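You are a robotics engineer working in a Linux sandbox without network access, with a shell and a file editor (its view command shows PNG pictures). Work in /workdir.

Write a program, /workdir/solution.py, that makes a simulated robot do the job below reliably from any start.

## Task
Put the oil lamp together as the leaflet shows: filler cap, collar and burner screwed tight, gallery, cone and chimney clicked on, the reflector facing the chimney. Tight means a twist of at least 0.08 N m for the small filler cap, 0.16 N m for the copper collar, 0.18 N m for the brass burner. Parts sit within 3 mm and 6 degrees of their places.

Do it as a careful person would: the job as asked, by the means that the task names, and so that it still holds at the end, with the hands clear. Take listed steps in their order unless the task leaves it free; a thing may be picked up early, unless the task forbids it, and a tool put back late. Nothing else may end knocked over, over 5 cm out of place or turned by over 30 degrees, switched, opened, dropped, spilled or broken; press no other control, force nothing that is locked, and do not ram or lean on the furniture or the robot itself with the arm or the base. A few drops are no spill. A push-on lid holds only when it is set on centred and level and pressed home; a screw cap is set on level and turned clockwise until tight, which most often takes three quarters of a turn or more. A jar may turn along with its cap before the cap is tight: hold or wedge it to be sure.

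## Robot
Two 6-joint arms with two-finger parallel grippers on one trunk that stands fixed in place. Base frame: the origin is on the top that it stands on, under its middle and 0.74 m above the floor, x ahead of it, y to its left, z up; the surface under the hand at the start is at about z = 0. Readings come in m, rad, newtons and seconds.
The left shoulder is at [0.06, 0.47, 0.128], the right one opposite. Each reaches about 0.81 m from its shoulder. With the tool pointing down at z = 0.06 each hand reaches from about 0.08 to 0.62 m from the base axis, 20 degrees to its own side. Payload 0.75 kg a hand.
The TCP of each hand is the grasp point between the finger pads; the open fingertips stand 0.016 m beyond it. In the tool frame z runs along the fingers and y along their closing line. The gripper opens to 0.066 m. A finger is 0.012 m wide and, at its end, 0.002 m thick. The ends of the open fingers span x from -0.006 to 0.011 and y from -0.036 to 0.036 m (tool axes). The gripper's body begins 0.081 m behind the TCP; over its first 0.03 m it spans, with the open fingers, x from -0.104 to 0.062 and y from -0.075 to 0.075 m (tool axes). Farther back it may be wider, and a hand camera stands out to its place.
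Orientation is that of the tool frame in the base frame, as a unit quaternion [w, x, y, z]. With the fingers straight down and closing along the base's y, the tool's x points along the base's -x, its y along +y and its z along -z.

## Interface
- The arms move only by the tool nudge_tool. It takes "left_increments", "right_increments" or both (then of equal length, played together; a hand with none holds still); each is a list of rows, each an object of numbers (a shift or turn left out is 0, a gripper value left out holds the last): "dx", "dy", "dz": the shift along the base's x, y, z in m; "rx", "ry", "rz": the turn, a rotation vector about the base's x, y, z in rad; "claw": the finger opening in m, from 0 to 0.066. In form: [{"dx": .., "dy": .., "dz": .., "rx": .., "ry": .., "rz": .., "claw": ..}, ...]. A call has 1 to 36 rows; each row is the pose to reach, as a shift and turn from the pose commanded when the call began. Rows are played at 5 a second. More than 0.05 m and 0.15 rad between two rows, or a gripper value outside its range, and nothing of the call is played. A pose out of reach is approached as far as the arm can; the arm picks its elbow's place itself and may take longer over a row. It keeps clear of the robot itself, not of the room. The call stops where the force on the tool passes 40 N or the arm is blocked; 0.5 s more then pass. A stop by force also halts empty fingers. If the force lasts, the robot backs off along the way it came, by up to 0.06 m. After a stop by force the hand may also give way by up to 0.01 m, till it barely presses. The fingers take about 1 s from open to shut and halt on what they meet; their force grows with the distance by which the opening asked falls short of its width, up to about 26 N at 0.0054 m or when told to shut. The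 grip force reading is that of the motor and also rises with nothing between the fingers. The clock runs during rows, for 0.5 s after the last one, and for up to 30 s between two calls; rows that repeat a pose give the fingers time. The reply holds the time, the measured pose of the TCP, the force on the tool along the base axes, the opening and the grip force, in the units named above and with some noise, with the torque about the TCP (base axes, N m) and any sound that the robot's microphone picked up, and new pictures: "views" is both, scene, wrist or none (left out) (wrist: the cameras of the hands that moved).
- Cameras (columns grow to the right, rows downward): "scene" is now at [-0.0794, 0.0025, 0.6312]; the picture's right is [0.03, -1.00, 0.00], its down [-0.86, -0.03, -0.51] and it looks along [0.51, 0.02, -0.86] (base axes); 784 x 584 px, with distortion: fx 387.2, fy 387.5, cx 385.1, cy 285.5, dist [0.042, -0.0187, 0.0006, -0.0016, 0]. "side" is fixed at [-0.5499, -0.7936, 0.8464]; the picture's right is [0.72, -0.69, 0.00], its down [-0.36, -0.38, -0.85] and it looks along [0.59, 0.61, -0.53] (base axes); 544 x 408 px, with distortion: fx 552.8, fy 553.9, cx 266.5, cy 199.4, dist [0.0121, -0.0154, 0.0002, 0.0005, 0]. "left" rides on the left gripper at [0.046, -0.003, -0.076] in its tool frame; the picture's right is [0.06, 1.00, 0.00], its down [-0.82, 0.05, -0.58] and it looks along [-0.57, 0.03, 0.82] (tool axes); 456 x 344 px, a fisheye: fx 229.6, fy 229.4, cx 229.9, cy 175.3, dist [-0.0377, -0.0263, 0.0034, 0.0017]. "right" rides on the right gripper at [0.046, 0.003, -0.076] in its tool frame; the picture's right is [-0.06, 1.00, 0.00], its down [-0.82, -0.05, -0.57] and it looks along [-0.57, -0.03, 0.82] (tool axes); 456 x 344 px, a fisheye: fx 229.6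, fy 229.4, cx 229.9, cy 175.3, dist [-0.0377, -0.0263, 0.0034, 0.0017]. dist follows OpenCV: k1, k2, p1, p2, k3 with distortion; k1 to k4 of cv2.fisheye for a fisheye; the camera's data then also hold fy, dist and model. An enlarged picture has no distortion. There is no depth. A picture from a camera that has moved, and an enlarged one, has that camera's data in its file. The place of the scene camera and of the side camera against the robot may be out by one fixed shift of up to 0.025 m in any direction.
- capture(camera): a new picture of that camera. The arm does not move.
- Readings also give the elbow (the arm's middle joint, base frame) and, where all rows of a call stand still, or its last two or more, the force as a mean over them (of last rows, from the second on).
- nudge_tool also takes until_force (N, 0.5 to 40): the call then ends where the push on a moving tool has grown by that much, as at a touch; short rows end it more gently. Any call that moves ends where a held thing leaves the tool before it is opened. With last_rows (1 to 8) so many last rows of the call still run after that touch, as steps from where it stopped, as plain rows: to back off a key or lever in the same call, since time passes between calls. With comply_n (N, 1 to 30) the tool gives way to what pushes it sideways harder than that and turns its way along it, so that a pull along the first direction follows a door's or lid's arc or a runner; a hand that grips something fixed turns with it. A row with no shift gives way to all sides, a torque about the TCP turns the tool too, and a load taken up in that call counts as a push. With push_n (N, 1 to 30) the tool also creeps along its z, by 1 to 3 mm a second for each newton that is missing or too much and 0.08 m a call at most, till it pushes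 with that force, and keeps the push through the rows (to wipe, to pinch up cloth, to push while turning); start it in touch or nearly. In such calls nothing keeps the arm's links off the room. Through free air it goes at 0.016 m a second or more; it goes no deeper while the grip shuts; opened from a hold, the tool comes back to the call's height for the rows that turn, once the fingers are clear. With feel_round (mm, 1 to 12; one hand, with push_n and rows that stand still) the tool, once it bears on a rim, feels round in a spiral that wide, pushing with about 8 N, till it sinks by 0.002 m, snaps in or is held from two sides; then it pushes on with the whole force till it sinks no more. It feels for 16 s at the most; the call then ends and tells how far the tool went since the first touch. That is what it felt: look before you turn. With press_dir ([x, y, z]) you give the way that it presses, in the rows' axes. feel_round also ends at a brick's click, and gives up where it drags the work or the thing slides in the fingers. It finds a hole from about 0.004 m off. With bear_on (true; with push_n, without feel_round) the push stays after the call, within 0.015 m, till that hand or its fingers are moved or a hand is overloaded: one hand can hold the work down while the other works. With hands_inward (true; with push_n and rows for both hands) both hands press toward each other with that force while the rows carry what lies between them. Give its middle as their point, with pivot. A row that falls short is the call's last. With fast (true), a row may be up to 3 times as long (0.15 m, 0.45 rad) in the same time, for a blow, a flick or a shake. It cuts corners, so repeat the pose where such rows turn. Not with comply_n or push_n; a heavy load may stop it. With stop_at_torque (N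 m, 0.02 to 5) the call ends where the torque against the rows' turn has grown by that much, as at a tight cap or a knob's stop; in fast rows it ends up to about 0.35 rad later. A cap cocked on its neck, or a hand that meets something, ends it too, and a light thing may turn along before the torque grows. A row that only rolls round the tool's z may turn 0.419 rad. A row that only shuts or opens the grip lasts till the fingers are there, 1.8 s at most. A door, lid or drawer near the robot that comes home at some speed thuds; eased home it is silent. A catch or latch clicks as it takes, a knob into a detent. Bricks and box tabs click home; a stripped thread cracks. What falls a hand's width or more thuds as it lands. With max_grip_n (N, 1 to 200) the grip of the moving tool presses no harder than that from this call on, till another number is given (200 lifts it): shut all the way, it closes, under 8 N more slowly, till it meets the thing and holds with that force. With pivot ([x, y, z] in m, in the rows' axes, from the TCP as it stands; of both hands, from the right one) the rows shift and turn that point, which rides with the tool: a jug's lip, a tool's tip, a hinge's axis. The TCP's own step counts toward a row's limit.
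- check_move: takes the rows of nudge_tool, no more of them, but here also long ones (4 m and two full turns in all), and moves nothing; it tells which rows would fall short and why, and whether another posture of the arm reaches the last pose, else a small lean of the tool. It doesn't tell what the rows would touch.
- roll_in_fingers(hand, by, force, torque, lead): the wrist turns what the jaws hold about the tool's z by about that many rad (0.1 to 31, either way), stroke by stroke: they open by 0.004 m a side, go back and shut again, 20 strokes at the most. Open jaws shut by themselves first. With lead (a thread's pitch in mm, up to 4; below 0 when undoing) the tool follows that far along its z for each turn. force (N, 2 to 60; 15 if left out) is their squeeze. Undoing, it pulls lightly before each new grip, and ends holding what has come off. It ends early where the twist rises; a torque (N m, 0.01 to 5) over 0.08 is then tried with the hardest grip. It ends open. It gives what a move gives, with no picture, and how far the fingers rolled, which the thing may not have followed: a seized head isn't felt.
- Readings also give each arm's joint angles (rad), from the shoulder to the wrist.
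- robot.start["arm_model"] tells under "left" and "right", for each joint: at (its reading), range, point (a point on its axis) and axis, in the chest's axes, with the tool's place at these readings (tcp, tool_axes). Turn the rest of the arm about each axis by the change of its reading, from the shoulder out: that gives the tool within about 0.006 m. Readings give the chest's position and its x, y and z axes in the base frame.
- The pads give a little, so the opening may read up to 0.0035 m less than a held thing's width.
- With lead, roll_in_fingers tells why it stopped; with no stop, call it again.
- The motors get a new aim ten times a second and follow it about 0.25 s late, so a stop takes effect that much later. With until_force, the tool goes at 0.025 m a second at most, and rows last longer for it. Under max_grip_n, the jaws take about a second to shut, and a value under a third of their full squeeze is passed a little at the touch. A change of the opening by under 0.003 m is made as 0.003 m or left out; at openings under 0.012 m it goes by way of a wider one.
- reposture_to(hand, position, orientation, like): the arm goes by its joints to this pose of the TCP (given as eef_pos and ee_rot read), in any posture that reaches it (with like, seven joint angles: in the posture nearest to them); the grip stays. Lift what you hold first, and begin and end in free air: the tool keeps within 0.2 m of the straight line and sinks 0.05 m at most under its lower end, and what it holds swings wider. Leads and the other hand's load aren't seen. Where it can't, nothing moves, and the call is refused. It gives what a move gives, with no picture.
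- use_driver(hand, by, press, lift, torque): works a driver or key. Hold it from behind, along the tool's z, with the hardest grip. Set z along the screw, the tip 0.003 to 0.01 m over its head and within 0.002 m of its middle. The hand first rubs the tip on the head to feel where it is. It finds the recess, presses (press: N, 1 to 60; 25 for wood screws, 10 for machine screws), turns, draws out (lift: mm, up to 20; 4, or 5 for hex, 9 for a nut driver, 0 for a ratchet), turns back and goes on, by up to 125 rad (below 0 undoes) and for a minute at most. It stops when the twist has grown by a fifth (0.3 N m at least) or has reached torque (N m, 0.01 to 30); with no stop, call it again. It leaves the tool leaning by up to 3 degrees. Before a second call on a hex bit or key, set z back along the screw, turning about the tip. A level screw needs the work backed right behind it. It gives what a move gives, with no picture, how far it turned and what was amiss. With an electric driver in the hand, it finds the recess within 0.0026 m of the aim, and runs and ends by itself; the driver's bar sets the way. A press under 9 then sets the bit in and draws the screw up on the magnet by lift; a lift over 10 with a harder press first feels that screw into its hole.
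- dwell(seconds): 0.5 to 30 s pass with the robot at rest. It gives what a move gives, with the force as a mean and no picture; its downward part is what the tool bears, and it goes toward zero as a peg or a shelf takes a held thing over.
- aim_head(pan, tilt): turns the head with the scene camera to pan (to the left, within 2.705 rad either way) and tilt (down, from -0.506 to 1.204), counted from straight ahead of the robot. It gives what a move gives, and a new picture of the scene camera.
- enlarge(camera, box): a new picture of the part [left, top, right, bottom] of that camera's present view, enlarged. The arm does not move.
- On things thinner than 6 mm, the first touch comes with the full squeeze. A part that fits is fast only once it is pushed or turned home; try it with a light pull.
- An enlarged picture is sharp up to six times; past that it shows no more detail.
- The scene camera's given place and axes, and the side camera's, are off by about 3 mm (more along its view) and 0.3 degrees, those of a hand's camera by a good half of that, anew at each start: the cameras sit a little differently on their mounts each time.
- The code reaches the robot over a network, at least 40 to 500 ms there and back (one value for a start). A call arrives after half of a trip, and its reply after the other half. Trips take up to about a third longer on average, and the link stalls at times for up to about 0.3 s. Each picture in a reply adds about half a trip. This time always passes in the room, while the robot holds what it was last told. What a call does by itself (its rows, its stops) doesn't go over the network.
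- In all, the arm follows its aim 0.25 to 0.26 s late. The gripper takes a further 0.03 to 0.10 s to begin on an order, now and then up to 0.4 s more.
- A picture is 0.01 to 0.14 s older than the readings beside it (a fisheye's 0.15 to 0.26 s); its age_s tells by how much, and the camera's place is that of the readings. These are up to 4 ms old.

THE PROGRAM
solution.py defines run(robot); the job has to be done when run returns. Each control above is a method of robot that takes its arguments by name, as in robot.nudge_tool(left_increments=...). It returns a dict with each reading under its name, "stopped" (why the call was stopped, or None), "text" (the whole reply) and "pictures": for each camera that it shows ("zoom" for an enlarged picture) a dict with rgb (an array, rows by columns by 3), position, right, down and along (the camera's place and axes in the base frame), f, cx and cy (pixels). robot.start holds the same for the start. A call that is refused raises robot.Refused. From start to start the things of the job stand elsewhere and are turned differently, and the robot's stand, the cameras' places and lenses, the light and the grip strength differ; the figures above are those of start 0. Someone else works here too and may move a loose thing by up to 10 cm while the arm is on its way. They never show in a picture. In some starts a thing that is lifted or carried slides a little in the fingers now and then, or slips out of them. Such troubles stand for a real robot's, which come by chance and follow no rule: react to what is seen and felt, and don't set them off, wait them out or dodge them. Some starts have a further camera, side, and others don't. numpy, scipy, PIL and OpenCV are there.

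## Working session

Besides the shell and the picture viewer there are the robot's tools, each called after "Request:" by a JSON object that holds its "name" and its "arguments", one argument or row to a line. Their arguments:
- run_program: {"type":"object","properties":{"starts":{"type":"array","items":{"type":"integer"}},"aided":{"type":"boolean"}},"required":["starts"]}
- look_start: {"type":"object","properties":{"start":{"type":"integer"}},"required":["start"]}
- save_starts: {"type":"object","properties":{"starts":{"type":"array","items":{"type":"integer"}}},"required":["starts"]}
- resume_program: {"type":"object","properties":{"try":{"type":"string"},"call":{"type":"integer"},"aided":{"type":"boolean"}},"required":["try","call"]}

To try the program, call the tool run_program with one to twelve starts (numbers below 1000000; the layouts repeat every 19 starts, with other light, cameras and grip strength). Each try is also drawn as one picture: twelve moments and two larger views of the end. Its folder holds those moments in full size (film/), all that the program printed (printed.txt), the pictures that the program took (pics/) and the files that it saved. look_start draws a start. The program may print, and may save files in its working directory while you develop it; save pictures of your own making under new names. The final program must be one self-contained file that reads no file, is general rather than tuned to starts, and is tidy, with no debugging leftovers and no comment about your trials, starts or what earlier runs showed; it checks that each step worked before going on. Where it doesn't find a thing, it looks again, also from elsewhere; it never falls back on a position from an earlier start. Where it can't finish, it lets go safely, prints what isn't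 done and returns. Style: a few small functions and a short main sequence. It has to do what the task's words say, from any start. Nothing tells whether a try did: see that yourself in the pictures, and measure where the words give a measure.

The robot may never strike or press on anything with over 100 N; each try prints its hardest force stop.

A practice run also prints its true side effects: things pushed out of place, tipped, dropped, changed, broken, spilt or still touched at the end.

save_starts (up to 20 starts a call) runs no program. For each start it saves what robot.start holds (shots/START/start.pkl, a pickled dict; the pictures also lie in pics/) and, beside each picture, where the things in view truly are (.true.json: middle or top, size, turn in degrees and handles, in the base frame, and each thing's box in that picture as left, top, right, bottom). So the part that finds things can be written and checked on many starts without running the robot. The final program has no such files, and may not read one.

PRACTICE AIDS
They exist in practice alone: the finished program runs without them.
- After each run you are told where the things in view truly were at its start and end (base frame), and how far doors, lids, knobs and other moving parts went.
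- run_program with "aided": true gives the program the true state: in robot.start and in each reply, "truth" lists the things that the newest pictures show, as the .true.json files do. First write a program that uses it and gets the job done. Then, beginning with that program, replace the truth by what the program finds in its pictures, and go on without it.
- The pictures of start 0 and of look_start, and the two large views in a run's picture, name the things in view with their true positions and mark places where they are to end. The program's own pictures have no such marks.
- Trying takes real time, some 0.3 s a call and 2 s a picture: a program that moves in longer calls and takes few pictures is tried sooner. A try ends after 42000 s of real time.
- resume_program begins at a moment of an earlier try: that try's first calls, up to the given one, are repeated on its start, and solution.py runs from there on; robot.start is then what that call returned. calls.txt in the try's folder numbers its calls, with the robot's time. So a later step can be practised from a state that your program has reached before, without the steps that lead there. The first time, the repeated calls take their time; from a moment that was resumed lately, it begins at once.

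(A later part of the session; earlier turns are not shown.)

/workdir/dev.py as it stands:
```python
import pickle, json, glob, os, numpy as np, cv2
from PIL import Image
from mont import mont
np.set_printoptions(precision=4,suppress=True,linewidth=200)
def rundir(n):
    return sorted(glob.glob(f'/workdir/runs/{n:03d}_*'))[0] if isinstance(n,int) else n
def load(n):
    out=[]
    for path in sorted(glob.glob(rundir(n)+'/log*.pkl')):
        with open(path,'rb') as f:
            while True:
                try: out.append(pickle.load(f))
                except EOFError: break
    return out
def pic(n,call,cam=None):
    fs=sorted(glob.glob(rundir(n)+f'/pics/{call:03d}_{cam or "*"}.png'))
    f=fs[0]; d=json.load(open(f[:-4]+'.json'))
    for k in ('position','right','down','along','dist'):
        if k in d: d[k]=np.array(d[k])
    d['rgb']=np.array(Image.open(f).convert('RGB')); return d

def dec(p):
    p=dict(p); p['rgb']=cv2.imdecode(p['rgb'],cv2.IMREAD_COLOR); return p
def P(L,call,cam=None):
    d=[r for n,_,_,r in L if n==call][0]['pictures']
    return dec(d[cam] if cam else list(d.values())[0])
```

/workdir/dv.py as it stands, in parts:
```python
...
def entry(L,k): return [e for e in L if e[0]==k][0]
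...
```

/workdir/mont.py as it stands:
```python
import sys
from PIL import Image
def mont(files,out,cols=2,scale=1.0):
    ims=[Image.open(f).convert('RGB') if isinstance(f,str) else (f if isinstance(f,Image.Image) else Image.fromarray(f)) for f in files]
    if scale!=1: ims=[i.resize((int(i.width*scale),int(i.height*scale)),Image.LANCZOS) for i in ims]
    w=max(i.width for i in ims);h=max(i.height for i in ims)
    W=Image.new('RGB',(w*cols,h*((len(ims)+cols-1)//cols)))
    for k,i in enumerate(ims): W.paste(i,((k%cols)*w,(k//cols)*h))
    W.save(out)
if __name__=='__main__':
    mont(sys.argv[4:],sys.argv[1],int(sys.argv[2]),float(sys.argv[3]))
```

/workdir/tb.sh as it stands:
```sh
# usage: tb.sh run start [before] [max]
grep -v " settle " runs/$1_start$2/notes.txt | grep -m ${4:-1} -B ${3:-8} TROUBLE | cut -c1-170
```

```bash
cd /workdir && sh tb.sh 046 0 14 3; ls runs/046_start0 | head -100 | tr '\n' ' '; nproc; free -g; df -h /workdir
```

```text
#301 in place wick 0.0538 [-1.22 -1.38 -5.42  0.56 -0.42  0.39]
#302   seen wick 0.7143 True [197.63 427.94   5.06] 69.9119 85.0617 [59, 20]
#303   seen gallery 0.927 True [340.9  358.    13.08] 179.988 179.994 [-14, 72]
#304   seen burner 0.8038 True [ 354.57 -132.74   34.2 ] -86.0186 179.8128 [40, 17, 20, 19, 21, 128]
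#305   seen collar 0.783 True [ 234.08 -160.55   26.27] 179.9946 179.8709 [-18, 13, 27, 90]
#306   seen cone 0.9412 True [230.13  90.16  16.04] -138.8163 89.9734 [-5, 74]
#307   seen cap 0.8512 True [152.9  205.54  12.45] -137.2376 90.1199 [7, 55, 15]
#307 missing []
#309   seen cap 0.8824 True [154.6  204.45  10.49] -136.4138 90.3426 [-12, 57, -4]
#311   seen cap 0.8917 True [169.38 216.54  10.74] -139.8109 88.1526 [-3, 59, -5]
#313   seen cap 0.9667 True [155.86 202.57  10.01] -136.0655 90.0643 [-4, 34, -4]
#315 PICK cap left 52.0
#317 locate cap 0.52 [-1.76  0.91  1.22  0.09 -0.09  2.33]
#320 locate cap 0.37 [-0.21  0.04  0.05 -0.23  0.24  0.77]
#320 TROUBLE cap the cap is not where it was
--
#501 locate collar 0.7686 [-3.87  1.76  1.75  0.28 -0.09  1.54]
#503 locate collar 0.7011 [ 0.1  -0.38 -0.43  0.27  0.17 -0.32]
#505 at grasp [-0.56  0.78  0.04] [-3.   2.  -2.4]
#506 grip collar 0.0386
#513   lamp left 0.6736 [ 0.77 -0.15  1.11  0.87 -0.56 -0.29]
#514   lamp right 0.9121 [-0.19  0.86  1.05 -0.69  0.01  0.13]
#514   part 0.8031 moved [-0.36  0.35  1.13 -0.22  0.19 -0.1 ] on lamp [-0.94  0.78 96.69] 2.0653
#517   lamp left 0.7864 [-0.03 -0.12 -0.52  0.08  0.07  0.05]
#518   lamp right 0.8892 [-0.16  0.94  1.6  -0.78 -0.06  0.08]
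#518   part 0.8199 moved [0.04 0.01 0.18 0.18 0.16 0.08] on lamp [-0.79  0.02 75.56] 0.4502
#522   lamp left 0.7476 [ 0.24  0.13  0.16  0.2   0.06 -0.16]
#523   lamp right 0.8896 [-0.39  0.9   1.31 -0.98 -0.12  0.21]
#523   part 0.8317 moved [ 0.01 -0.06  0.07 -0.01  0.25 -0.01] on lamp [ 0.13 -0.36 69.26] 0.3901
#524 !! {'stopped': 'stopped in row 6 (left hand): the force on the tool passed its limit at 40 N (the readings are from after t
#524 TROUBLE collar the left hand was stopped: stopped in row 6 (left hand): the force on the tool passed its limit at 40 N (the readings are from after the stop); the co
--
#979 !! {'stops so far': '1, the hardest at 40 N'}
#980 !! {'stops so far': '1, the hardest at 40 N'}
#981 PICK cone left 110.0
#982 !! {'stops so far': '1, the hardest at 40 N'}
#983 locate cone 0.8778 [ 0.11 -0.67  0.97 -0.18  0.21  0.02]
#984 !! {'stops so far': '1, the hardest at 40 N'}
#985 !! {'stops so far': '1, the hardest at 40 N'}
#986 locate cone 0.8043 [-0.04 -0.07  0.07 -0.07  0.08 -0.1 ]
#987 !! {'stops so far': '1, the hardest at 40 N'}
#988 !! {'stops so far': '1, the hardest at 40 N'}
#988 at grasp [ 1.41  1.29 -0.84] [-1.1  1.8  1.6]
#989 !! {'stops so far': '1, the hardest at 40 N'}
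#989 grip cone 0.0307
#990 !! {'stops so far': '1, the hardest at 40 N'}
#990 TROUBLE cone no hand can bring the cone to the lamp
calls.txt ck_burner.pkl ck_cap.pkl ck_collar.pkl ck_gallery.pkl ck_wick.pkl film film.png k301_confirm.jpg k302_seen.jpg k303_seen.jpg k304_seen.jpg k305_seen.jpg k306_seen.jpg k307_seen.jpg k309_seen.jpg k311_seen.jpg k313_seen.jpg k317_locate.jpg k320_locate.jpg k331_confirm.jpg k332_seen.jpg k333_seen.jpg k334_seen.jpg k335_seen.jpg k336_seen.jpg k337_seen.jpg k338_seen.jpg k340_seen.jpg k342_seen.jpg k344_seen.jpg k348_locate.jpg k351_locate.jpg k358_over.jpg k360_locate.jpg k362_locate.jpg k373_watch.jpg k379_watch.jpg k382_watch.jpg k385_watch.jpg k392_locate.jpg k396_locate.jpg k409_locate.jpg k412_locate.jpg k425_locate.jpg k428_locate.jpg k441_locate.jpg k444_locate.jpg k455_locate.jpg k457_locate.jpg k467_locate.jpg k468_locate.jpg k475_confirm.jpg k476_seen.jpg k477_seen.jpg k478_seen.jpg k479_seen.jpg k480_seen.jpg k481_confirm.jpg k483_seen.jpg k485_seen.jpg k487_seen.jpg k491_locate.jpg k493_locate.jpg k499_over.jpg k501_locate.jpg k503_locate.jpg k514_watch.jpg k518_watch.jpg k523_watch.jpg k536_confirm.jpg k537_seen.jpg k538_seen.jpg k539_seen.jpg k540_seen.jpg k544_watch.jpg k549_watch.jpg k555_watch.jpg k561_watch.jpg k567_watch.jpg k570_watch.jpg k577_locate.jpg k580_locate.jpg k593_locate.jpg k595_locate.jpg k608_locate.jpg k612_locate.jpg k626_locate.jpg k628_locate.jpg k639_locate.jpg k641_locate.jpg k651_locate.jpg k652_locate.jpg k659_confirm.jpg k660_seen.jpg k661_seen.jpg k662_seen.jpg k663_seen.jpg k664_confirm.jpg k666_locate.jpg 2
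               total        used        free      shared  buff/cache   available
Mem:               3           0           3           0           0           3
Swap:              0           0           0
Filesystem      Size  Used Avail Use% Mounted on
/dev/vda        252G  2.7G   79G   4% /
```

```bash
cd /workdir && cat src/10_geom.py src/30_shapes.py src/40_vision.py
```

```text
from contextlib import suppress
from dataclasses import dataclass, field
from functools import cached_property
from itertools import islice, product

import cv2
import numpy as np
from scipy.optimize import least_squares
from scipy.sparse.csgraph import dijkstra
from scipy.spatial.distance import cdist
from scipy.spatial.transform import Rotation

MM = 0.001
DEG = np.pi / 180
UP = np.array([0.0, 0.0, 1.0])


class Trouble(Exception):
    """A step did not come out as it should."""


# ---------------------------------------------------------------- poses

def pose(position=(0, 0, 0), rotation=np.eye(3)):
    out = np.eye(4)
    out[:3, :3], out[:3, 3] = rotation, position
    return out


def shift(x=0.0, y=0.0, z=0.0):
    return pose((x, y, z))


def turn(x=0.0, y=0.0, z=0.0):
    return pose(rotation=cv2.Rodrigues(np.array([x, y, z], float))[0])


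def inv(frame):
    return pose(-frame[:3, :3].T @ frame[:3, 3], frame[:3, :3].T)


def apply(frame, points):
    return np.asarray(points) @ frame[:3, :3].T + frame[:3, 3]


def change(new, old):
    """The shift and rotation vector, along the base axes, from one pose to another."""
    return np.r_[new[:3, 3] - old[:3, 3], Rotation.from_matrix(new[:3, :3] @ old[:3, :3].T).as_rotvec()]


def changed(frame, step):
    return pose(frame[:3, 3] + step[:3], turn(*step[3:])[:3, :3] @ frame[:3, :3])


def size(vector):
    return float(np.linalg.norm(vector))


def sizes(vectors):
    return np.sqrt(np.einsum("...i,...i", vectors, vectors))


def wrap(angle):
    return (angle + np.pi) % (2 * np.pi) - np.pi


def heading(frame):
    return np.arctan2(frame[1, 0], frame[0, 0])


def lean(frame):
    return np.arccos(np.clip(frame[2, 2], -1, 1))


def standing(x, y, yaw=0.0, z=0.0):
    return shift(x, y, z) @ turn(z=yaw)


# ---------------------------------------------------------------- kinematics

UPPER_ARM, FOREARM, HAND_LENGTH, ELBOW_SET = 0.306, 0.3, 0.1998, 0.1959
JOINT_LOW = np.array([-3.054, -1.815, 0.035, -3.054, -1.832, -3.054])
JOINT_HIGH = np.array([3.054, 1.221, 3.106, 3.054, 2.199, 3.054])


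def shoulder(side):
    """side is 1 for the left arm and -1 for the right one."""
    return np.array([0.06, 0.47 * side, 0.128])


def links(side, q):
    """The frames of the upper arm, the forearm and the tool."""
    upper = pose(shoulder(side)) @ turn(z=-side * q[0]) @ turn(y=q[1] + ELBOW_SET)
    fore = upper @ shift(z=UPPER_ARM) @ turn(y=q[2] - ELBOW_SET)
    wrist = fore @ shift(z=FOREARM) @ turn(z=-side * q[3]) @ turn(y=q[4])
    return upper, fore, wrist @ turn(z=-side * q[5]) @ shift(z=HAND_LENGTH)


def forward(side, q):
    return links(side, q)[2]


def jacobian(side, q, point=(0, 0, 0)):
    here = forward(side, q) @ pose(point)
    return np.stack([change(forward(side, q + d) @ pose(point), here) for d in np.eye(6) * 1e-4], 1) / 1e-4


def inverse(side, tool, margin=0.1):
    """The joint angles of a tool pose, elbow up, or None where a joint would be too near its end."""
    to_wrist = tool[:3, 3] - HAND_LENGTH * tool[:3, 2] - shoulder(side)
    span = size(to_wrist)
    if not 0.1 < span < UPPER_ARM + FOREARM - 0.1 * margin:
        return None
    azimuth = np.arctan2(to_wrist[1], to_wrist[0])
    pitch = np.arccos(to_wrist[2] / span)
    upper = pitch - np.arccos((UPPER_ARM ** 2 + span ** 2 - FOREARM ** 2) / (2 * UPPER_ARM * span))
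    fore = pitch + np.arccos((FOREARM ** 2 + span ** 2 - UPPER_ARM ** 2) / (2 * FOREARM * span))
    m = (turn(z=azimuth) @ turn(y=fore)).T @ tool
    q = np.array([-side * azimuth, upper - ELBOW_SET, fore - upper + ELBOW_SET, -side * np.arctan2(m[1, 2], m[0, 2]),
                  lean(m), -side * np.arctan2(m[2, 1], -m[2, 0])])
    inside = (q > JOINT_LOW + margin).all() and (q < JOINT_HIGH - margin).all()
    return q if inside and q[4] > 3 * margin else None


def gravity_load(side, q):
    """The torque of the arm's own weight on each joint, roughly."""
    upper, fore, tool = links(side, q)
    wrist = apply(tool, [0, 0, -HAND_LENGTH])
    weights = [(apply(upper, [0, 0, 0.15]), 8.0), (apply(fore, [0, 0, 0.15]), 9.0), (apply(tool, [0, 0, -0.11]), 8.5)]
    bend = np.cross(fore[:3, 2], tool[:3, 2])
    joints = [(upper[:3, 3], upper[:3, 1], 0), (fore[:3, 3], upper[:3, 1], 1),
              (wrist, -side * fore[:3, 2], 2), (wrist, bend / (size(bend) + 1e-9), 2)]
    load = [sum(np.cross(at - origin, -weight * UP) @ axis for at, weight in weights[first:])
            for origin, axis, first in joints]
    return np.r_[0.0, load, 0.0]


# ---------------------------------------------------------------- shapes (sizes in mm)

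class Lathe:
    """A body of revolution. Its outline runs up the outside; sharp lists the corners that show as lines."""
    CELL, BORDER = 0.25 * MM, 0.03

    def __init__(self, outline, sharp=(), at=np.eye(4)):
        self.outline, self.sharp, self.frame = np.array(outline, float) * MM, sharp, at
        self.low = np.array([0, self.outline[:, 1].min() - self.BORDER])
        self.high = self.outline.max(0) + self.BORDER

    @cached_property
    def field(self):
        solid = np.zeros(((self.high - self.low) / self.CELL + 2).astype(int)[::-1], np.uint8)
        cv2.fillPoly(solid, [np.round((self.outline - self.low) / self.CELL).astype(np.int32)], 1)
        return (cv2.distanceTransform(1 - solid, cv2.DIST_L2, 5) - cv2.distanceTransform(solid, cv2.DIST_L2, 5)
                + solid) * self.CELL

    def distance(self, points):
        r, z = np.hypot(points[..., 0], points[..., 1]), points[..., 2]
        near_r, near_z = np.minimum(r, self.high[0]), np.clip(z, self.low[1], self.high[1])
        cell = self.field[((near_z - self.low[1]) / self.CELL + 0.5).astype(int), (near_r / self.CELL + 0.5).astype(int)]
        return cell + np.hypot(r - near_r, z - near_z)

    def edges(self, eye):
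        """Points on the lines and outlines that face the eye, their tangents, and which of them show."""
        steps = np.diff(self.outline, axis=0)
        lengths = np.linalg.norm(steps, axis=1)
        normals = np.stack([steps[:, 1], -steps[:, 0]], 1) / lengths[:, None]
        found = []
        for i, (r, z) in enumerate(self.outline[1:-1], 1):
            angles = np.linspace(0, 2 * np.pi, 120 if r > 0.045 else 64 if r > 0.0145 else 40, endpoint=False)
            c, s = np.cos(angles), np.sin(angles)
            a, b = (n[0] * (eye[0] * c + eye[1] * s - r) + n[1] * (eye[2] - z) > 0 for n in normals[i - 1:i + 1])
            shows = a | b if i in self.sharp else a != b
            found.append((np.stack([r * c, r * s, z + 0 * c], 1), np.stack([-s, c, 0 * c], 1), shows))
        for start, step, length, normal in zip(self.outline, steps, lengths, normals):
            if step[1] > 1.5 * MM:
                count = 2 if length < 0.0055 else 5 if length < 0.0165 else 10
                r, z = (start + np.linspace(0, 1, 2 * count + 1)[1::2, None] * step).T
                cosine = (start[0] - normal[1] * (eye[2] - start[1]) / normal[0]) / (np.hypot(*eye[:2]) + 1e-9)
                for way in (1, -1):
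                    angle = np.arctan2(eye[1], eye[0]) + way * np.arccos(np.clip(cosine, -1, 1))
                    c, s = np.cos(angle), np.sin(angle)
                    tangent = np.tile([step[0] * c, step[0] * s, step[1]] / length, (count, 1))
                    found.append((np.stack([r * c, r * s, z], 1), tangent, np.full(count, abs(cosine) < 1)))
        return [np.concatenate(column) for column in zip(*found)]

    def skin(self):
        angles = np.linspace(0, 2 * np.pi, 12, endpoint=False)
        return np.array([(r * np.cos(a), r * np.sin(a), z) for r, z in self.outline if r > 0 for a in angles])


class Box:
    """A block. One of no height is only a drawn rectangle."""

    def __init__(self, xs, ys, zs, at=np.eye(4)):
        low, high = np.array([xs, ys, zs], float).T * MM
        self.frame, self.half = at @ pose((low + high) / 2), (high - low) / 2

    def distance(self, points):
        outside = np.abs(points) - self.half
        deepest = np.maximum(np.maximum(outside[..., 0], outside[..., 1]), outside[..., 2])
        return sizes(np.maximum(outside, 0)) + np.minimum(deepest, 0)

    def edges(self, eye):
        points, tangents = [], []
        for axis in np.flatnonzero(self.half):
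            count = 3 if self.half[axis] < 0.0035 else 6 if self.half[axis] < 0.025 else 20
            for corner in product((-1.0, 1.0), repeat=2):
                signs = np.insert(np.tile(corner, (count, 1)), axis, np.linspace(-1, 1, 2 * count + 1)[1::2], 1)
                if self.half[2] > 0 or signs[0, 2] > 0:
                    points.append(signs * self.half)
                    tangents.append(np.tile(np.eye(3)[axis], (count, 1)))
        points = np.concatenate(points)
        return points, np.concatenate(tangents), np.ones(len(points), bool)

    def skin(self):
        return np.array(list(product(*(np.linspace(-h, h, 2 + int(h / 0.008)) for h in self.half))))


class Finger:
    """A wedge in the tool's frame that widens and thickens away from its tip."""
    TIP, frame = 0.016, np.eye(4)

    def __init__(self, way, opening, widest):
        self.way, self.inner, self.outer = way, opening / 2, widest / 2 + 0.002

    def section(self, z):
        """Half of its width, and the place of its outer face."""
        back = np.clip((self.TIP - z) / 0.061, 0, 1)
        return 0.006 + 0.025 * back, self.outer + 0.028 * back

    def distance(self, points):
        x, y, z = np.abs(points[..., 0]), self.way * points[..., 1], points[..., 2]
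        half, outer = self.section(z)
        return np.max([x - half, self.inner - y, y - outer, z - self.TIP, -0.07 - z], 0)

    def skin(self):
        heights = np.array([16, 9, 0, -10, -21, -33, -45, -58, -70]) * MM
        return np.array([(share * half, self.way * y, z) for z, half, outer in zip(heights, *self.section(heights))
                         for share in (-1, -0.5, 0, 0.5, 1) for y in (self.inner, outer)])


class Model:
    """Shapes that move as one, each with its frame."""

    def __init__(self, *shapes):
        self.pieces = [(shape.frame, shape) for shape in shapes]

    def joined(self, other, frame):
        both = Model()
        both.pieces = self.pieces + [(frame @ inner, shape) for inner, shape in other.pieces]
        return both

    @cached_property
    def skin(self):
        return np.concatenate([apply(frame, shape.skin()) for frame, shape in self.pieces])

    @cached_property
    def ball(self):
        middle = (self.skin.min(0) + self.skin.max(0)) / 2
        return middle, np.linalg.norm(self.skin - middle, axis=1).max()

    def distance(self, points, within=0.04):
        """How far points in the model's frame lie from it; farther off than within, it may tell too little."""
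        middle, radius = self.ball
        result = sizes(points - middle) - radius
        near = result < within
        if near.any():
            points = points[near]
            result[near] = np.min([shape.distance(apply(inv(frame), points)) for frame, shape in self.pieces], 0)
        return result

    def edges(self, eye):
        found = []
        for frame, shape in self.pieces:
            points, tangents, shows = shape.edges(apply(inv(frame), eye))
            found.append((apply(frame, points), tangents @ frame[:3, :3].T, shows))
        return [np.concatenate(column) for column in zip(*found)]


# ---------------------------------------------------------------- fitting shapes to pictures

def camera_frame(data):
    return pose(data["position"], np.stack([data["right"], data["down"], data["along"]], 1))


def project(data, frame, points):
    x, y, z = np.moveaxis(apply(inv(frame), points), -1, 0)
    k = data.get("dist")
    if data.get("model") == "fisheye":
        r = np.hypot(x, y) + 1e-12
        t = np.minimum(np.arctan2(r, z), 1.3)
        scale = t * (1 + k[0] * t ** 2 + k[1] * t ** 4 + k[2] * t ** 6 + k[3] * t ** 8) / r
    else:
        z = np.maximum(z, 0.005)
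        r2 = np.minimum((x * x + y * y) / z ** 2, 2.0)
        scale = (1 if k is None else 1 + k[0] * r2 + k[1] * r2 ** 2) / z
    return np.stack([data["cx"] + data["f"] * x * scale, data["cy"] + data.get("fy", data["f"]) * y * scale], -1)


class Picture:
    """A picture, the true frame of its camera, and convex bodies in front of everything else."""

    def __init__(self, data, frame, in_front=()):
        self.data, self.frame = data, frame
        self.image = cv2.GaussianBlur(data["rgb"].astype(np.float32), (0, 0), 0.8)
        self.free = np.zeros(self.image.shape[:2], np.uint8)
        self.free[4:-4, 4:-4] = cv2.erode((self.image.max(2) > 3).astype(np.uint8), np.ones((7, 7)))[4:-4, 4:-4]
        for corners in in_front:
            outline = cv2.convexHull(np.clip(self.project(corners), -3e3, 3e3).astype(np.int32))
            cv2.fillConvexPoly(self.free, outline, 0)
            cv2.polylines(self.free, [outline], True, 0, 5)

    @property
    def eye(self):
        return self.frame[:3, 3]

    def project(self, points):
        return project(self.data, self.frame, points)

    def shows(self, pixels):
        x, y = np.clip(np.round(pixels).astype(int), 0, np.array(self.free.shape[::-1]) - 1).T
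        return self.free[y, x] > 0

    def pixel_size(self, point):
        return 1e-4 / size(self.project(point + 1e-4 * self.frame[:3, 0]) - self.project(point))

    def lines(self, model, frame, others=()):
        """The model's edge points in view, in its own frame, with their tangents."""
        eye = apply(inv(frame), self.eye)
        points, tangents, shows = model.edges(eye)
        shows &= self.shows(self.project(apply(frame, points)))
        points, tangents = points[shows], tangents[shows]
        way = (eye - points) / np.linalg.norm(eye - points, axis=1)[:, None]
        rays = points[:, None] + way[:, None] * np.geomspace(0.7 * MM, max(0.07, 1.5 * model.ball[1]), 40)[:, None]
        clear = model.distance(rays, 0).min(1, initial=1) > -0.2 * MM
        rays = points[:, None] + way[:, None] * np.arange(0.002, min(size(eye), 0.25), 0.003)[:, None]
        for other, place in others:
            clear &= other.distance(apply(inv(place) @ frame, rays), 2 * MM).min(1, initial=1) > 1 * MM
        return points[clear], tangents[clear]

    def pixels_and_normals(self, points, tangents):
        pixels = self.project(points)
        along = self.project(points + 1e-4 * tangents) - pixels
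        return pixels, along[:, ::-1] * [-1, 1] / (np.linalg.norm(along, axis=1)[:, None] + 1e-12)

    def nearest_edges(self, pixels, normals, reach):
        """How far along each normal the best edge lies, and its contrast."""
        steps = np.arange(-reach - 2, reach + 3)
        beside = np.array([-1.5, 0, 1.5])[:, None, None] * (normals[:, ::-1] * [-1, 1])[:, None, None]
        spots = (pixels[:, None, None] + steps[:, None] * normals[:, None, None] + beside).astype(np.float32)
        colours = cv2.remap(self.image, spots.reshape(-1, len(steps), 2), None, cv2.INTER_LINEAR,
                            borderMode=cv2.BORDER_REPLICATE).reshape(len(pixels), 3, -1, 3).mean(1)
        slope = np.linalg.norm(colours[:, 2:] - colours[:, :-2], axis=2)
        before, here, after = slope[:, :-2], slope[:, 1:-1], slope[:, 2:]
        contrast = np.where((here >= before) & (here > after), here / (colours[:, 2:-2].mean(2) + 30), 0)
        best = np.arange(len(pixels)), (np.sqrt(contrast) * np.exp(-1.4 * (steps[2:-2] / reach) ** 2)).argmax(1)
        peak = 0.5 * (before - after)[best] / np.minimum((before - 2 * here + after)[best], -1e-6)
        return steps[2:-2][best[1]] + np.clip(peak, -0.5, 0.5), contrast[best]

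    @cached_property
    def edge_maps(self):
        """Edge strength for each of twelve directions of the normal."""
        smooth = cv2.GaussianBlur(self.image, (0, 0), 1.0)
        scale = 8 * 0.04 * (smooth.mean(2, keepdims=True) + 30)
        gx, gy = cv2.Sobel(smooth, -1, 1, 0) / scale, cv2.Sobel(smooth, -1, 0, 1) / scale
        xx, xy, yy = (gx * gx).sum(2), (gx * gy).sum(2), (gy * gy).sum(2)
        slopes = [np.sqrt(np.abs(xx * np.cos(a) ** 2 + xy * np.sin(2 * a) + yy * np.sin(a) ** 2))
                  for a in np.arange(12) * np.pi / 12]
        strengths = [np.tanh(np.maximum(slopes[k] - 0.7 * slopes[k - 6], 0)) * self.free for k in range(12)]
        return [cv2.GaussianBlur(strength.astype(np.float32), (0, 0), 1.5) for strength in strengths]

    def slide(self, model, frame, radius, others=(), level=True):
        """Slide the model, level or across the view, by up to radius metres. Returns its best frame and the score."""
        points, tangents = self.lines(model, frame, others)
        if len(points) < 15:
            return frame, 0.0
        middle = apply(frame, points.mean(0))
        reach = int(min(radius / self.pixel_size(middle), 150)) + 1
        pixels, normals = self.pixels_and_normals(apply(frame, points), tangents @ frame[:3, :3].T)
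        maps = [np.pad(edge_map, reach) for edge_map in self.edge_maps]
        bins = np.round(np.arctan2(normals[:, 1], normals[:, 0]) / np.pi * 12).astype(int) % 12
        score = sum(maps[k][y:y + 2 * reach + 1, x:x + 2 * reach + 1]
                    for k, (x, y) in zip(bins, np.round(pixels).astype(int))) - 0.2 * len(points)
        offset = np.array(np.unravel_index(score.argmax(), score.shape))[::-1] - reach
        ways = np.eye(3)[:2] if level else np.linalg.svd([middle - self.eye])[2][1:]
        slopes = (self.project(middle + 1e-4 * ways) - self.project(middle)).T / 1e-4
        return pose(np.linalg.solve(slopes, offset) @ ways) @ frame, float(score.max())

    def best_turns(self, model, frames, radius, others, level):
        """Slide the model from each of these frames. Returns the best results that are turned unlike one another."""
        found = []
        for frame, _ in sorted((self.slide(model, frame, radius, others, level) for frame in frames), key=lambda tried: -tried[1]):
            if all(size(change(frame, better)[3:]) > (0.4 if level else 0.05) for better in found):
                found.append(frame)
        return found


def best_fit(model, picture, guesses, radius, doubt, others, count=3, level=True):
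    """The fit with the most support from among guesses that differ in their turn."""
    starts = picture.best_turns(model, guesses, radius, others, level)[:count]
    nearest = [min(guesses, key=lambda guess: size(change(guess, start)[3:])) for start in starts]
    return max((Fit(model, [picture], guess, doubt, others, start) for guess, start in zip(nearest, starts)),
               key=lambda fit: fit.support)


class Fit:
    """Pull a model onto the edges of some pictures.

    doubt holds how far (m) and how much (rad) it may be from the guess, along and about the base axes.
    """

    def __init__(self, model, pictures, guess, doubt, others=(), start=None, reaches=(14, 11, 8, 6, 4, 3, 3)):
        self.frame = guess if start is None else start
        prior = np.diag(1 / np.asarray(doubt) ** 2)
        for reach in reaches:
            self.information, pull, matches = np.zeros((6, 6)), np.zeros(6), [np.zeros(0, bool)]
            for picture in pictures:
                points, tangents = picture.lines(model, self.frame, others)
                if len(points):
                    slopes, offsets, contrast = self.measure(picture, points, tangents, reach)
                    spread = max(0.5, reach / 4)
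                    weights = np.clip((contrast - 0.03) / 0.1, 0, 1) / (spread ** 2 + offsets ** 2) / 3
                    self.information += slopes.T @ (slopes * weights[:, None])
                    pull += slopes.T @ (weights * offsets)
                    matches.append((np.abs(offsets) < 1.2) & (contrast > 0.04))
            pull -= prior @ change(self.frame, guess)
            self.frame = changed(self.frame, np.linalg.solve(self.information + prior, pull))
        matches = np.concatenate(matches)
        self.match = matches.sum() / max(len(matches), 40)
        self.support = matches.sum() - 0.4 * len(matches)

    def measure(self, picture, points, tangents, reach):
        points = apply(self.frame, points)
        pixels, normals = picture.pixels_and_normals(points, tangents @ self.frame[:3, :3].T)
        moves = np.stack([((picture.project(points + 1e-4 * axis) - pixels) * normals).sum(1) / 1e-4
                          for axis in np.eye(3)], 1)
        slopes = np.hstack([moves, np.cross(points - self.frame[:3, 3], moves)])
        return slopes, *picture.nearest_edges(pixels, normals, reach)
```

```bash
cd /workdir && python mont.py /tmp/m.png 3 0.8 runs/046_start0/k317_locate.jpg runs/046_start0/k320_locate.jpg runs/046_start0/k351_locate.jpg && grep -v "stops so far" runs/046_start0/notes.txt | awk -F'[# ]' '$2>=519 && $2<=572' | cut -c1-250; python - <<'E'
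from dv import *
L=load('runs/046_start0')
for k in (521,524):
    e=entry(L,k); print(k,e[1]); print(e[3]['text'][:1200]); 
    for r in list(e[2].values())[0]: print({a:round(b,4) for a,b in r.items()})
E
```

```text
#519    settle [ 0.64 -0.16  1.99]
#520    settle [-0.14  0.86 -2.63]
#521    settle [-0.27  0.42  0.52]
#522   lamp left 0.7476 [ 0.24  0.13  0.16  0.2   0.06 -0.16]
#523   lamp right 0.8896 [-0.39  0.9   1.31 -0.98 -0.12  0.21]
#523   part 0.8317 moved [ 0.01 -0.06  0.07 -0.01  0.25 -0.01] on lamp [ 0.13 -0.36 69.26] 0.3901
#524 !! {'stopped': 'stopped in row 6 (left hand): the force on the tool passed its limit at 40 N (the readings are from after t
#524 TROUBLE collar the left hand was stopped: stopped in row 6 (left hand): the force on the tool passed its limit at 40 N (the readings are from after the stop); the commanded pose is now the measured one
#533   seen fount 0.8154 True [255.24 -11.73   0.07] -30.6943 0.1092 [227]
#534   seen holder 0.7935 True [204.19 297.19  -0.07] -65.274 0.2362 [170]
#535   seen chimney 0.5477 True [ 283.51 -397.88   46.83] -100.4658 99.9554 [48]
#536 in place wick 0.0806 [-1.23 -1.33 -5.32  0.52 -0.51  0.46]
#537   seen wick 0.709 True [197.63 427.93   5.06] 69.9204 85.0552 [58, 27]
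#538   seen gallery 0.9051 True [340.9  358.    13.07] 179.989 179.9957 [-14, 69]
#539   seen burner 0.8006 True [ 354.58 -132.74   34.2 ] -86.075 179.8141 [42, 33, 33, 39, 23, 127]
#540   seen cone 0.9412 True [230.16  90.16  16.06] -138.8064 89.9695 [1, 74]
#540 missing []
#543   lamp left 0.7101 [ 0.36 -0.62  0.94  0.79 -0.12 -0.16]
#544   lamp right 0.8841 [-0.59  1.05 -0.84 -0.76 -0.22  0.03]
#544   part 0.8276 moved [-0.69 -0.19 -0.49  0.31  0.13  0.14] on lamp [-2.82  2.45 95.94] 1.2166
#545    settle [ 0.23 -1.06  0.43]
#546    settle [ 0.47  1.72 -0.39]
#547    settle [-0.06 -0.51 -0.  ]
#548   lamp left 0.6951 [ 0.45  0.54 -0.18  0.19 -0.28 -0.05]
#549   lamp right 0.9045 [-0.94  0.13 -0.54 -0.97  0.05  0.03]
#549   part 0.8119 moved [-0.18  0.1   0.35 -0.19 -0.04 -0.07] on lamp [-0.17  0.29 74.79] 0.213
#550    settle [-1.47  0.73  0.89]
#551    settle [ 0.84 -0.67  0.16]
#552    settle [ 0.08 -0.72 -1.08]
#553    settle [-1.15  0.33 -1.81]
#554   lamp left 0.6937 [ 0.2  -0.11  0.1   0.02 -0.03  0.03]
#555   lamp right 0.8969 [-1.11  0.09 -0.47 -0.96  0.07 -0.04]
#555   part 0.8202 moved [-0.   -0.04  0.01 -0.03  0.18 -0.  ] on lamp [ 0.96  0.33 71.71] 0.0802
#556    settle [ 2.23 -0.08  2.9 ]
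#557    settle [-1.29  0.36 -1.47]
#558    settle [-1.97 -0.87 -1.28]
#559    settle [ 1.09  0.01 -0.78]
#560   lamp left 0.6588 [-0.28  0.1   0.1   0.14  0.15 -0.14]
#561   lamp right 0.8924 [-0.82  0.18 -0.66 -1.1  -0.08  0.15]
#561   part 0.7009 moved [-0.43  0.01  1.23 -0.04  0.36 -0.02] on lamp [-0.96 -0.48 69.38] 0.2203
#562    settle [-0.57  0.01  0.72]
#563    settle [0.6  0.04 0.26]
#564    settle [ 0.7   0.33 -0.72]
#565    settle [-0.21  0.1   0.74]
#566   lamp left 0.6895 [ 0.08 -0.16 -0.06  0.   -0.04 -0.03]
#567   lamp right 0.9288 [-0.9   0.19 -0.48 -1.08 -0.03  0.19]
#567   part 0.8517 moved [ 0.43  0.06 -1.16  0.04 -0.07  0.02] on lamp [ 0.13  0.2  70.55] 0.0602
#568    lower 57.0 [ 0.02 -1.29 59.48] [0.9 0.5 6.2]
#569   lamp left 0.6961 [ 1.31 -2.18  0.18 -0.15 -0.03  0.06]
#570   lamp right 0.9198 [-0.93  0.1  -0.65 -0.95 -0.02  0.27]
#570   part 0.8136 moved [-1.52 -0.4  -0.57  0.45 -0.24  0.2 ] on lamp [-0.56  0.38 59.21] 0.4202
521 nudge_tool
time_s: 1157.9
left_eef_pos: [0.254, -0.003, 0.0825]
left_ee_rot: [-0.18, -0.024, 0.983, 0.039]
left_force: [-0.3, -1.1, 0.2]
left_moment: [0.13, -0.04, -0.04]
left_opening: 0.0386
left_grip_force: 26.3
left_joint angles: [1.072, 0.792, 0.0, 0.871, 0.288, 1.714, 1.127]
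left_elbow: [0.1819, 0.2461, 0.2959]
right_eef_pos: [0.2687, -0.2004, 0.1166]
right_ee_rot: [-0.05, -0.568, 0.725, 0.387]
right_force: [0.5, -0.5, 0.9]
right_moment: [-0.06, 0.02, 0.07]
right_opening: 0.066
right_grip_force: 0.0
right_joint angles: [0.497, 0.14, 0.0, 1.998, 0.777, 1.372, -1.141]
right_elbow: [0.1479, -0.422, 0.4169]
left joints allow a turn about the tool's z of: [4.189, -1.92]
chest position: [-0.0, -0.0002, 0.128]
chest axes: [[1.0, 0.0, 0.0], [0.0, 1.0, 0.0], [0.0, 0.0, 1.0]]
head pan, tilt: [0.031, 1.031]
{'dx': 0.0016, 'dy': 0.0006, 'dz': 0.0071, 'rx': -0.0035, 'ry': -0.005, 'rz': 0.0027}
{'dx': 0.0032, 'dy': 0.0013, 'dz': 0.0143, 'rx': -0.007, 'ry': -0.01, 'rz': 0.0054}
{'dx': 0.0048, 'dy': 0.002, 'dz': 0.0214, 'rx': -0.0104, 'ry': -0.015, 'rz': 0.0082}
{'dx': 0.0063, 'dy': 0.0029, 'dz': 0.0285, 'rx': -0.0138, 'ry': -0.0202, 'rz': 0.0111}
{'dx': 0.0063, 'dy': 0.0029, 'dz': 0.0285, 'rx': -0.0138, 'ry': -0.0202, 'rz': 0.0111}
{'dx': 0.0051, 'dy': 0.0023, 'dz': 0.0225, 'rx': -0.0099, 'ry': -0.0152, 'rz': 0.0087}
{'dx': 0.0039, 'dy': 0.0017, 'dz': 0.0165, 'rx': -0.006, 'ry': -0.0104, 'rz': 0.0064}
{'dx': 0.0029, 'dy': 0.0013, 'dz': 0.012, 'rx': -0.003, 'ry': -0.0067, 'rz': 0.0047}
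{'dx': 0.002, 'dy': 0.001, 'dz': 0.0075, 'rx': -0.0, 'ry': -0.0031, 'rz': 0.003}
{'dx': 0.001, 'dy': 0.0007, 'dz': 0.003, 'rx': 0.003, 'ry': 0.0005, 'rz': 0.0013}
{'dx': 0.0, 'dy': 0.0004, 'dz': -0.0015, 'rx': 0.006, 'ry': 0.0041, 'rz': -0.0003}
{'dx': 0.0, 'dy': 0.0004, 'dz': -0.0015, 'rx': 0.006, 'ry': 0.0041, 'rz': -0.0003}
524 nudge_tool
time_s: 1161.0
left_eef_pos: [0.2532, -0.0027, 0.0726]
left_ee_rot: [-0.183, -0.025, 0.982, 0.038]
left_force: [-1.0, 0.1, 0.8]
left_moment: [-0.14, 0.0, 0.08]
left_opening: 0.0384
left_grip_force: 26.3
left_joint angles: [1.07, 0.796, 0.0, 0.901, 0.293, 1.684, 1.119]
left_elbow: [0.183, 0.2459, 0.2962]
right_eef_pos: [0.2687, -0.2004, 0.1166]
right_ee_rot: [-0.05, -0.567, 0.725, 0.387]
right_force: [-1.7, -1.3, -0.1]
right_moment: [0.01, -0.11, -0.09]
right_opening: 0.066
right_grip_force: 0.0
right_joint angles: [0.497, 0.14, 0.0, 1.998, 0.777, 1.372, -1.14]
right_elbow: [0.149, -0.422, 0.4171]
left joints allow a turn about the tool's z of: [4.189, -1.92]
chest position: [-0.0, -0.0002, 0.128]
chest axes: [[1.0, 0.0, 0.0], [0.0, 1.0, 0.0], [0.0, 0.0, 1.0]]
head pan, tilt: [0.031, 1.031]
stops so far: 1, the hardest at 40 N
stopped in row 6 (left hand): the force on the tool passed its limit at 40 N (the readings are from after the stop); the commanded pose is now the measured one
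{'dx': 0.0003, 'dy': 0.0004, 'dz': -0.0027, 'rx': 0.0003, 'ry': 0.0015, 'rz': 0.0004}
{'dx': 0.0003, 'dy': 0.0004, 'dz': -0.0051, 'rx': 0.0003, 'ry': 0.0016, 'rz': 0.0}
{'dx': 0.0002, 'dy': 0.0005, 'dz': -0.0076, 'rx': 0.0002, 'ry': 0.0017, 'rz': -0.0004}
{'dx': 0.0002, 'dy': 0.0005, 'dz': -0.01, 'rx': 0.0002, 'ry': 0.0019, 'rz': -0.0008}
{'dx': 0.0002, 'dy': 0.0005, 'dz': -0.0125, 'rx': 0.0001, 'ry': 0.002, 'rz': -0.0012}
{'dx': 0.0002, 'dy': 0.0005, 'dz': -0.0125, 'rx': 0.0001, 'ry': 0.002, 'rz': -0.0012}
```

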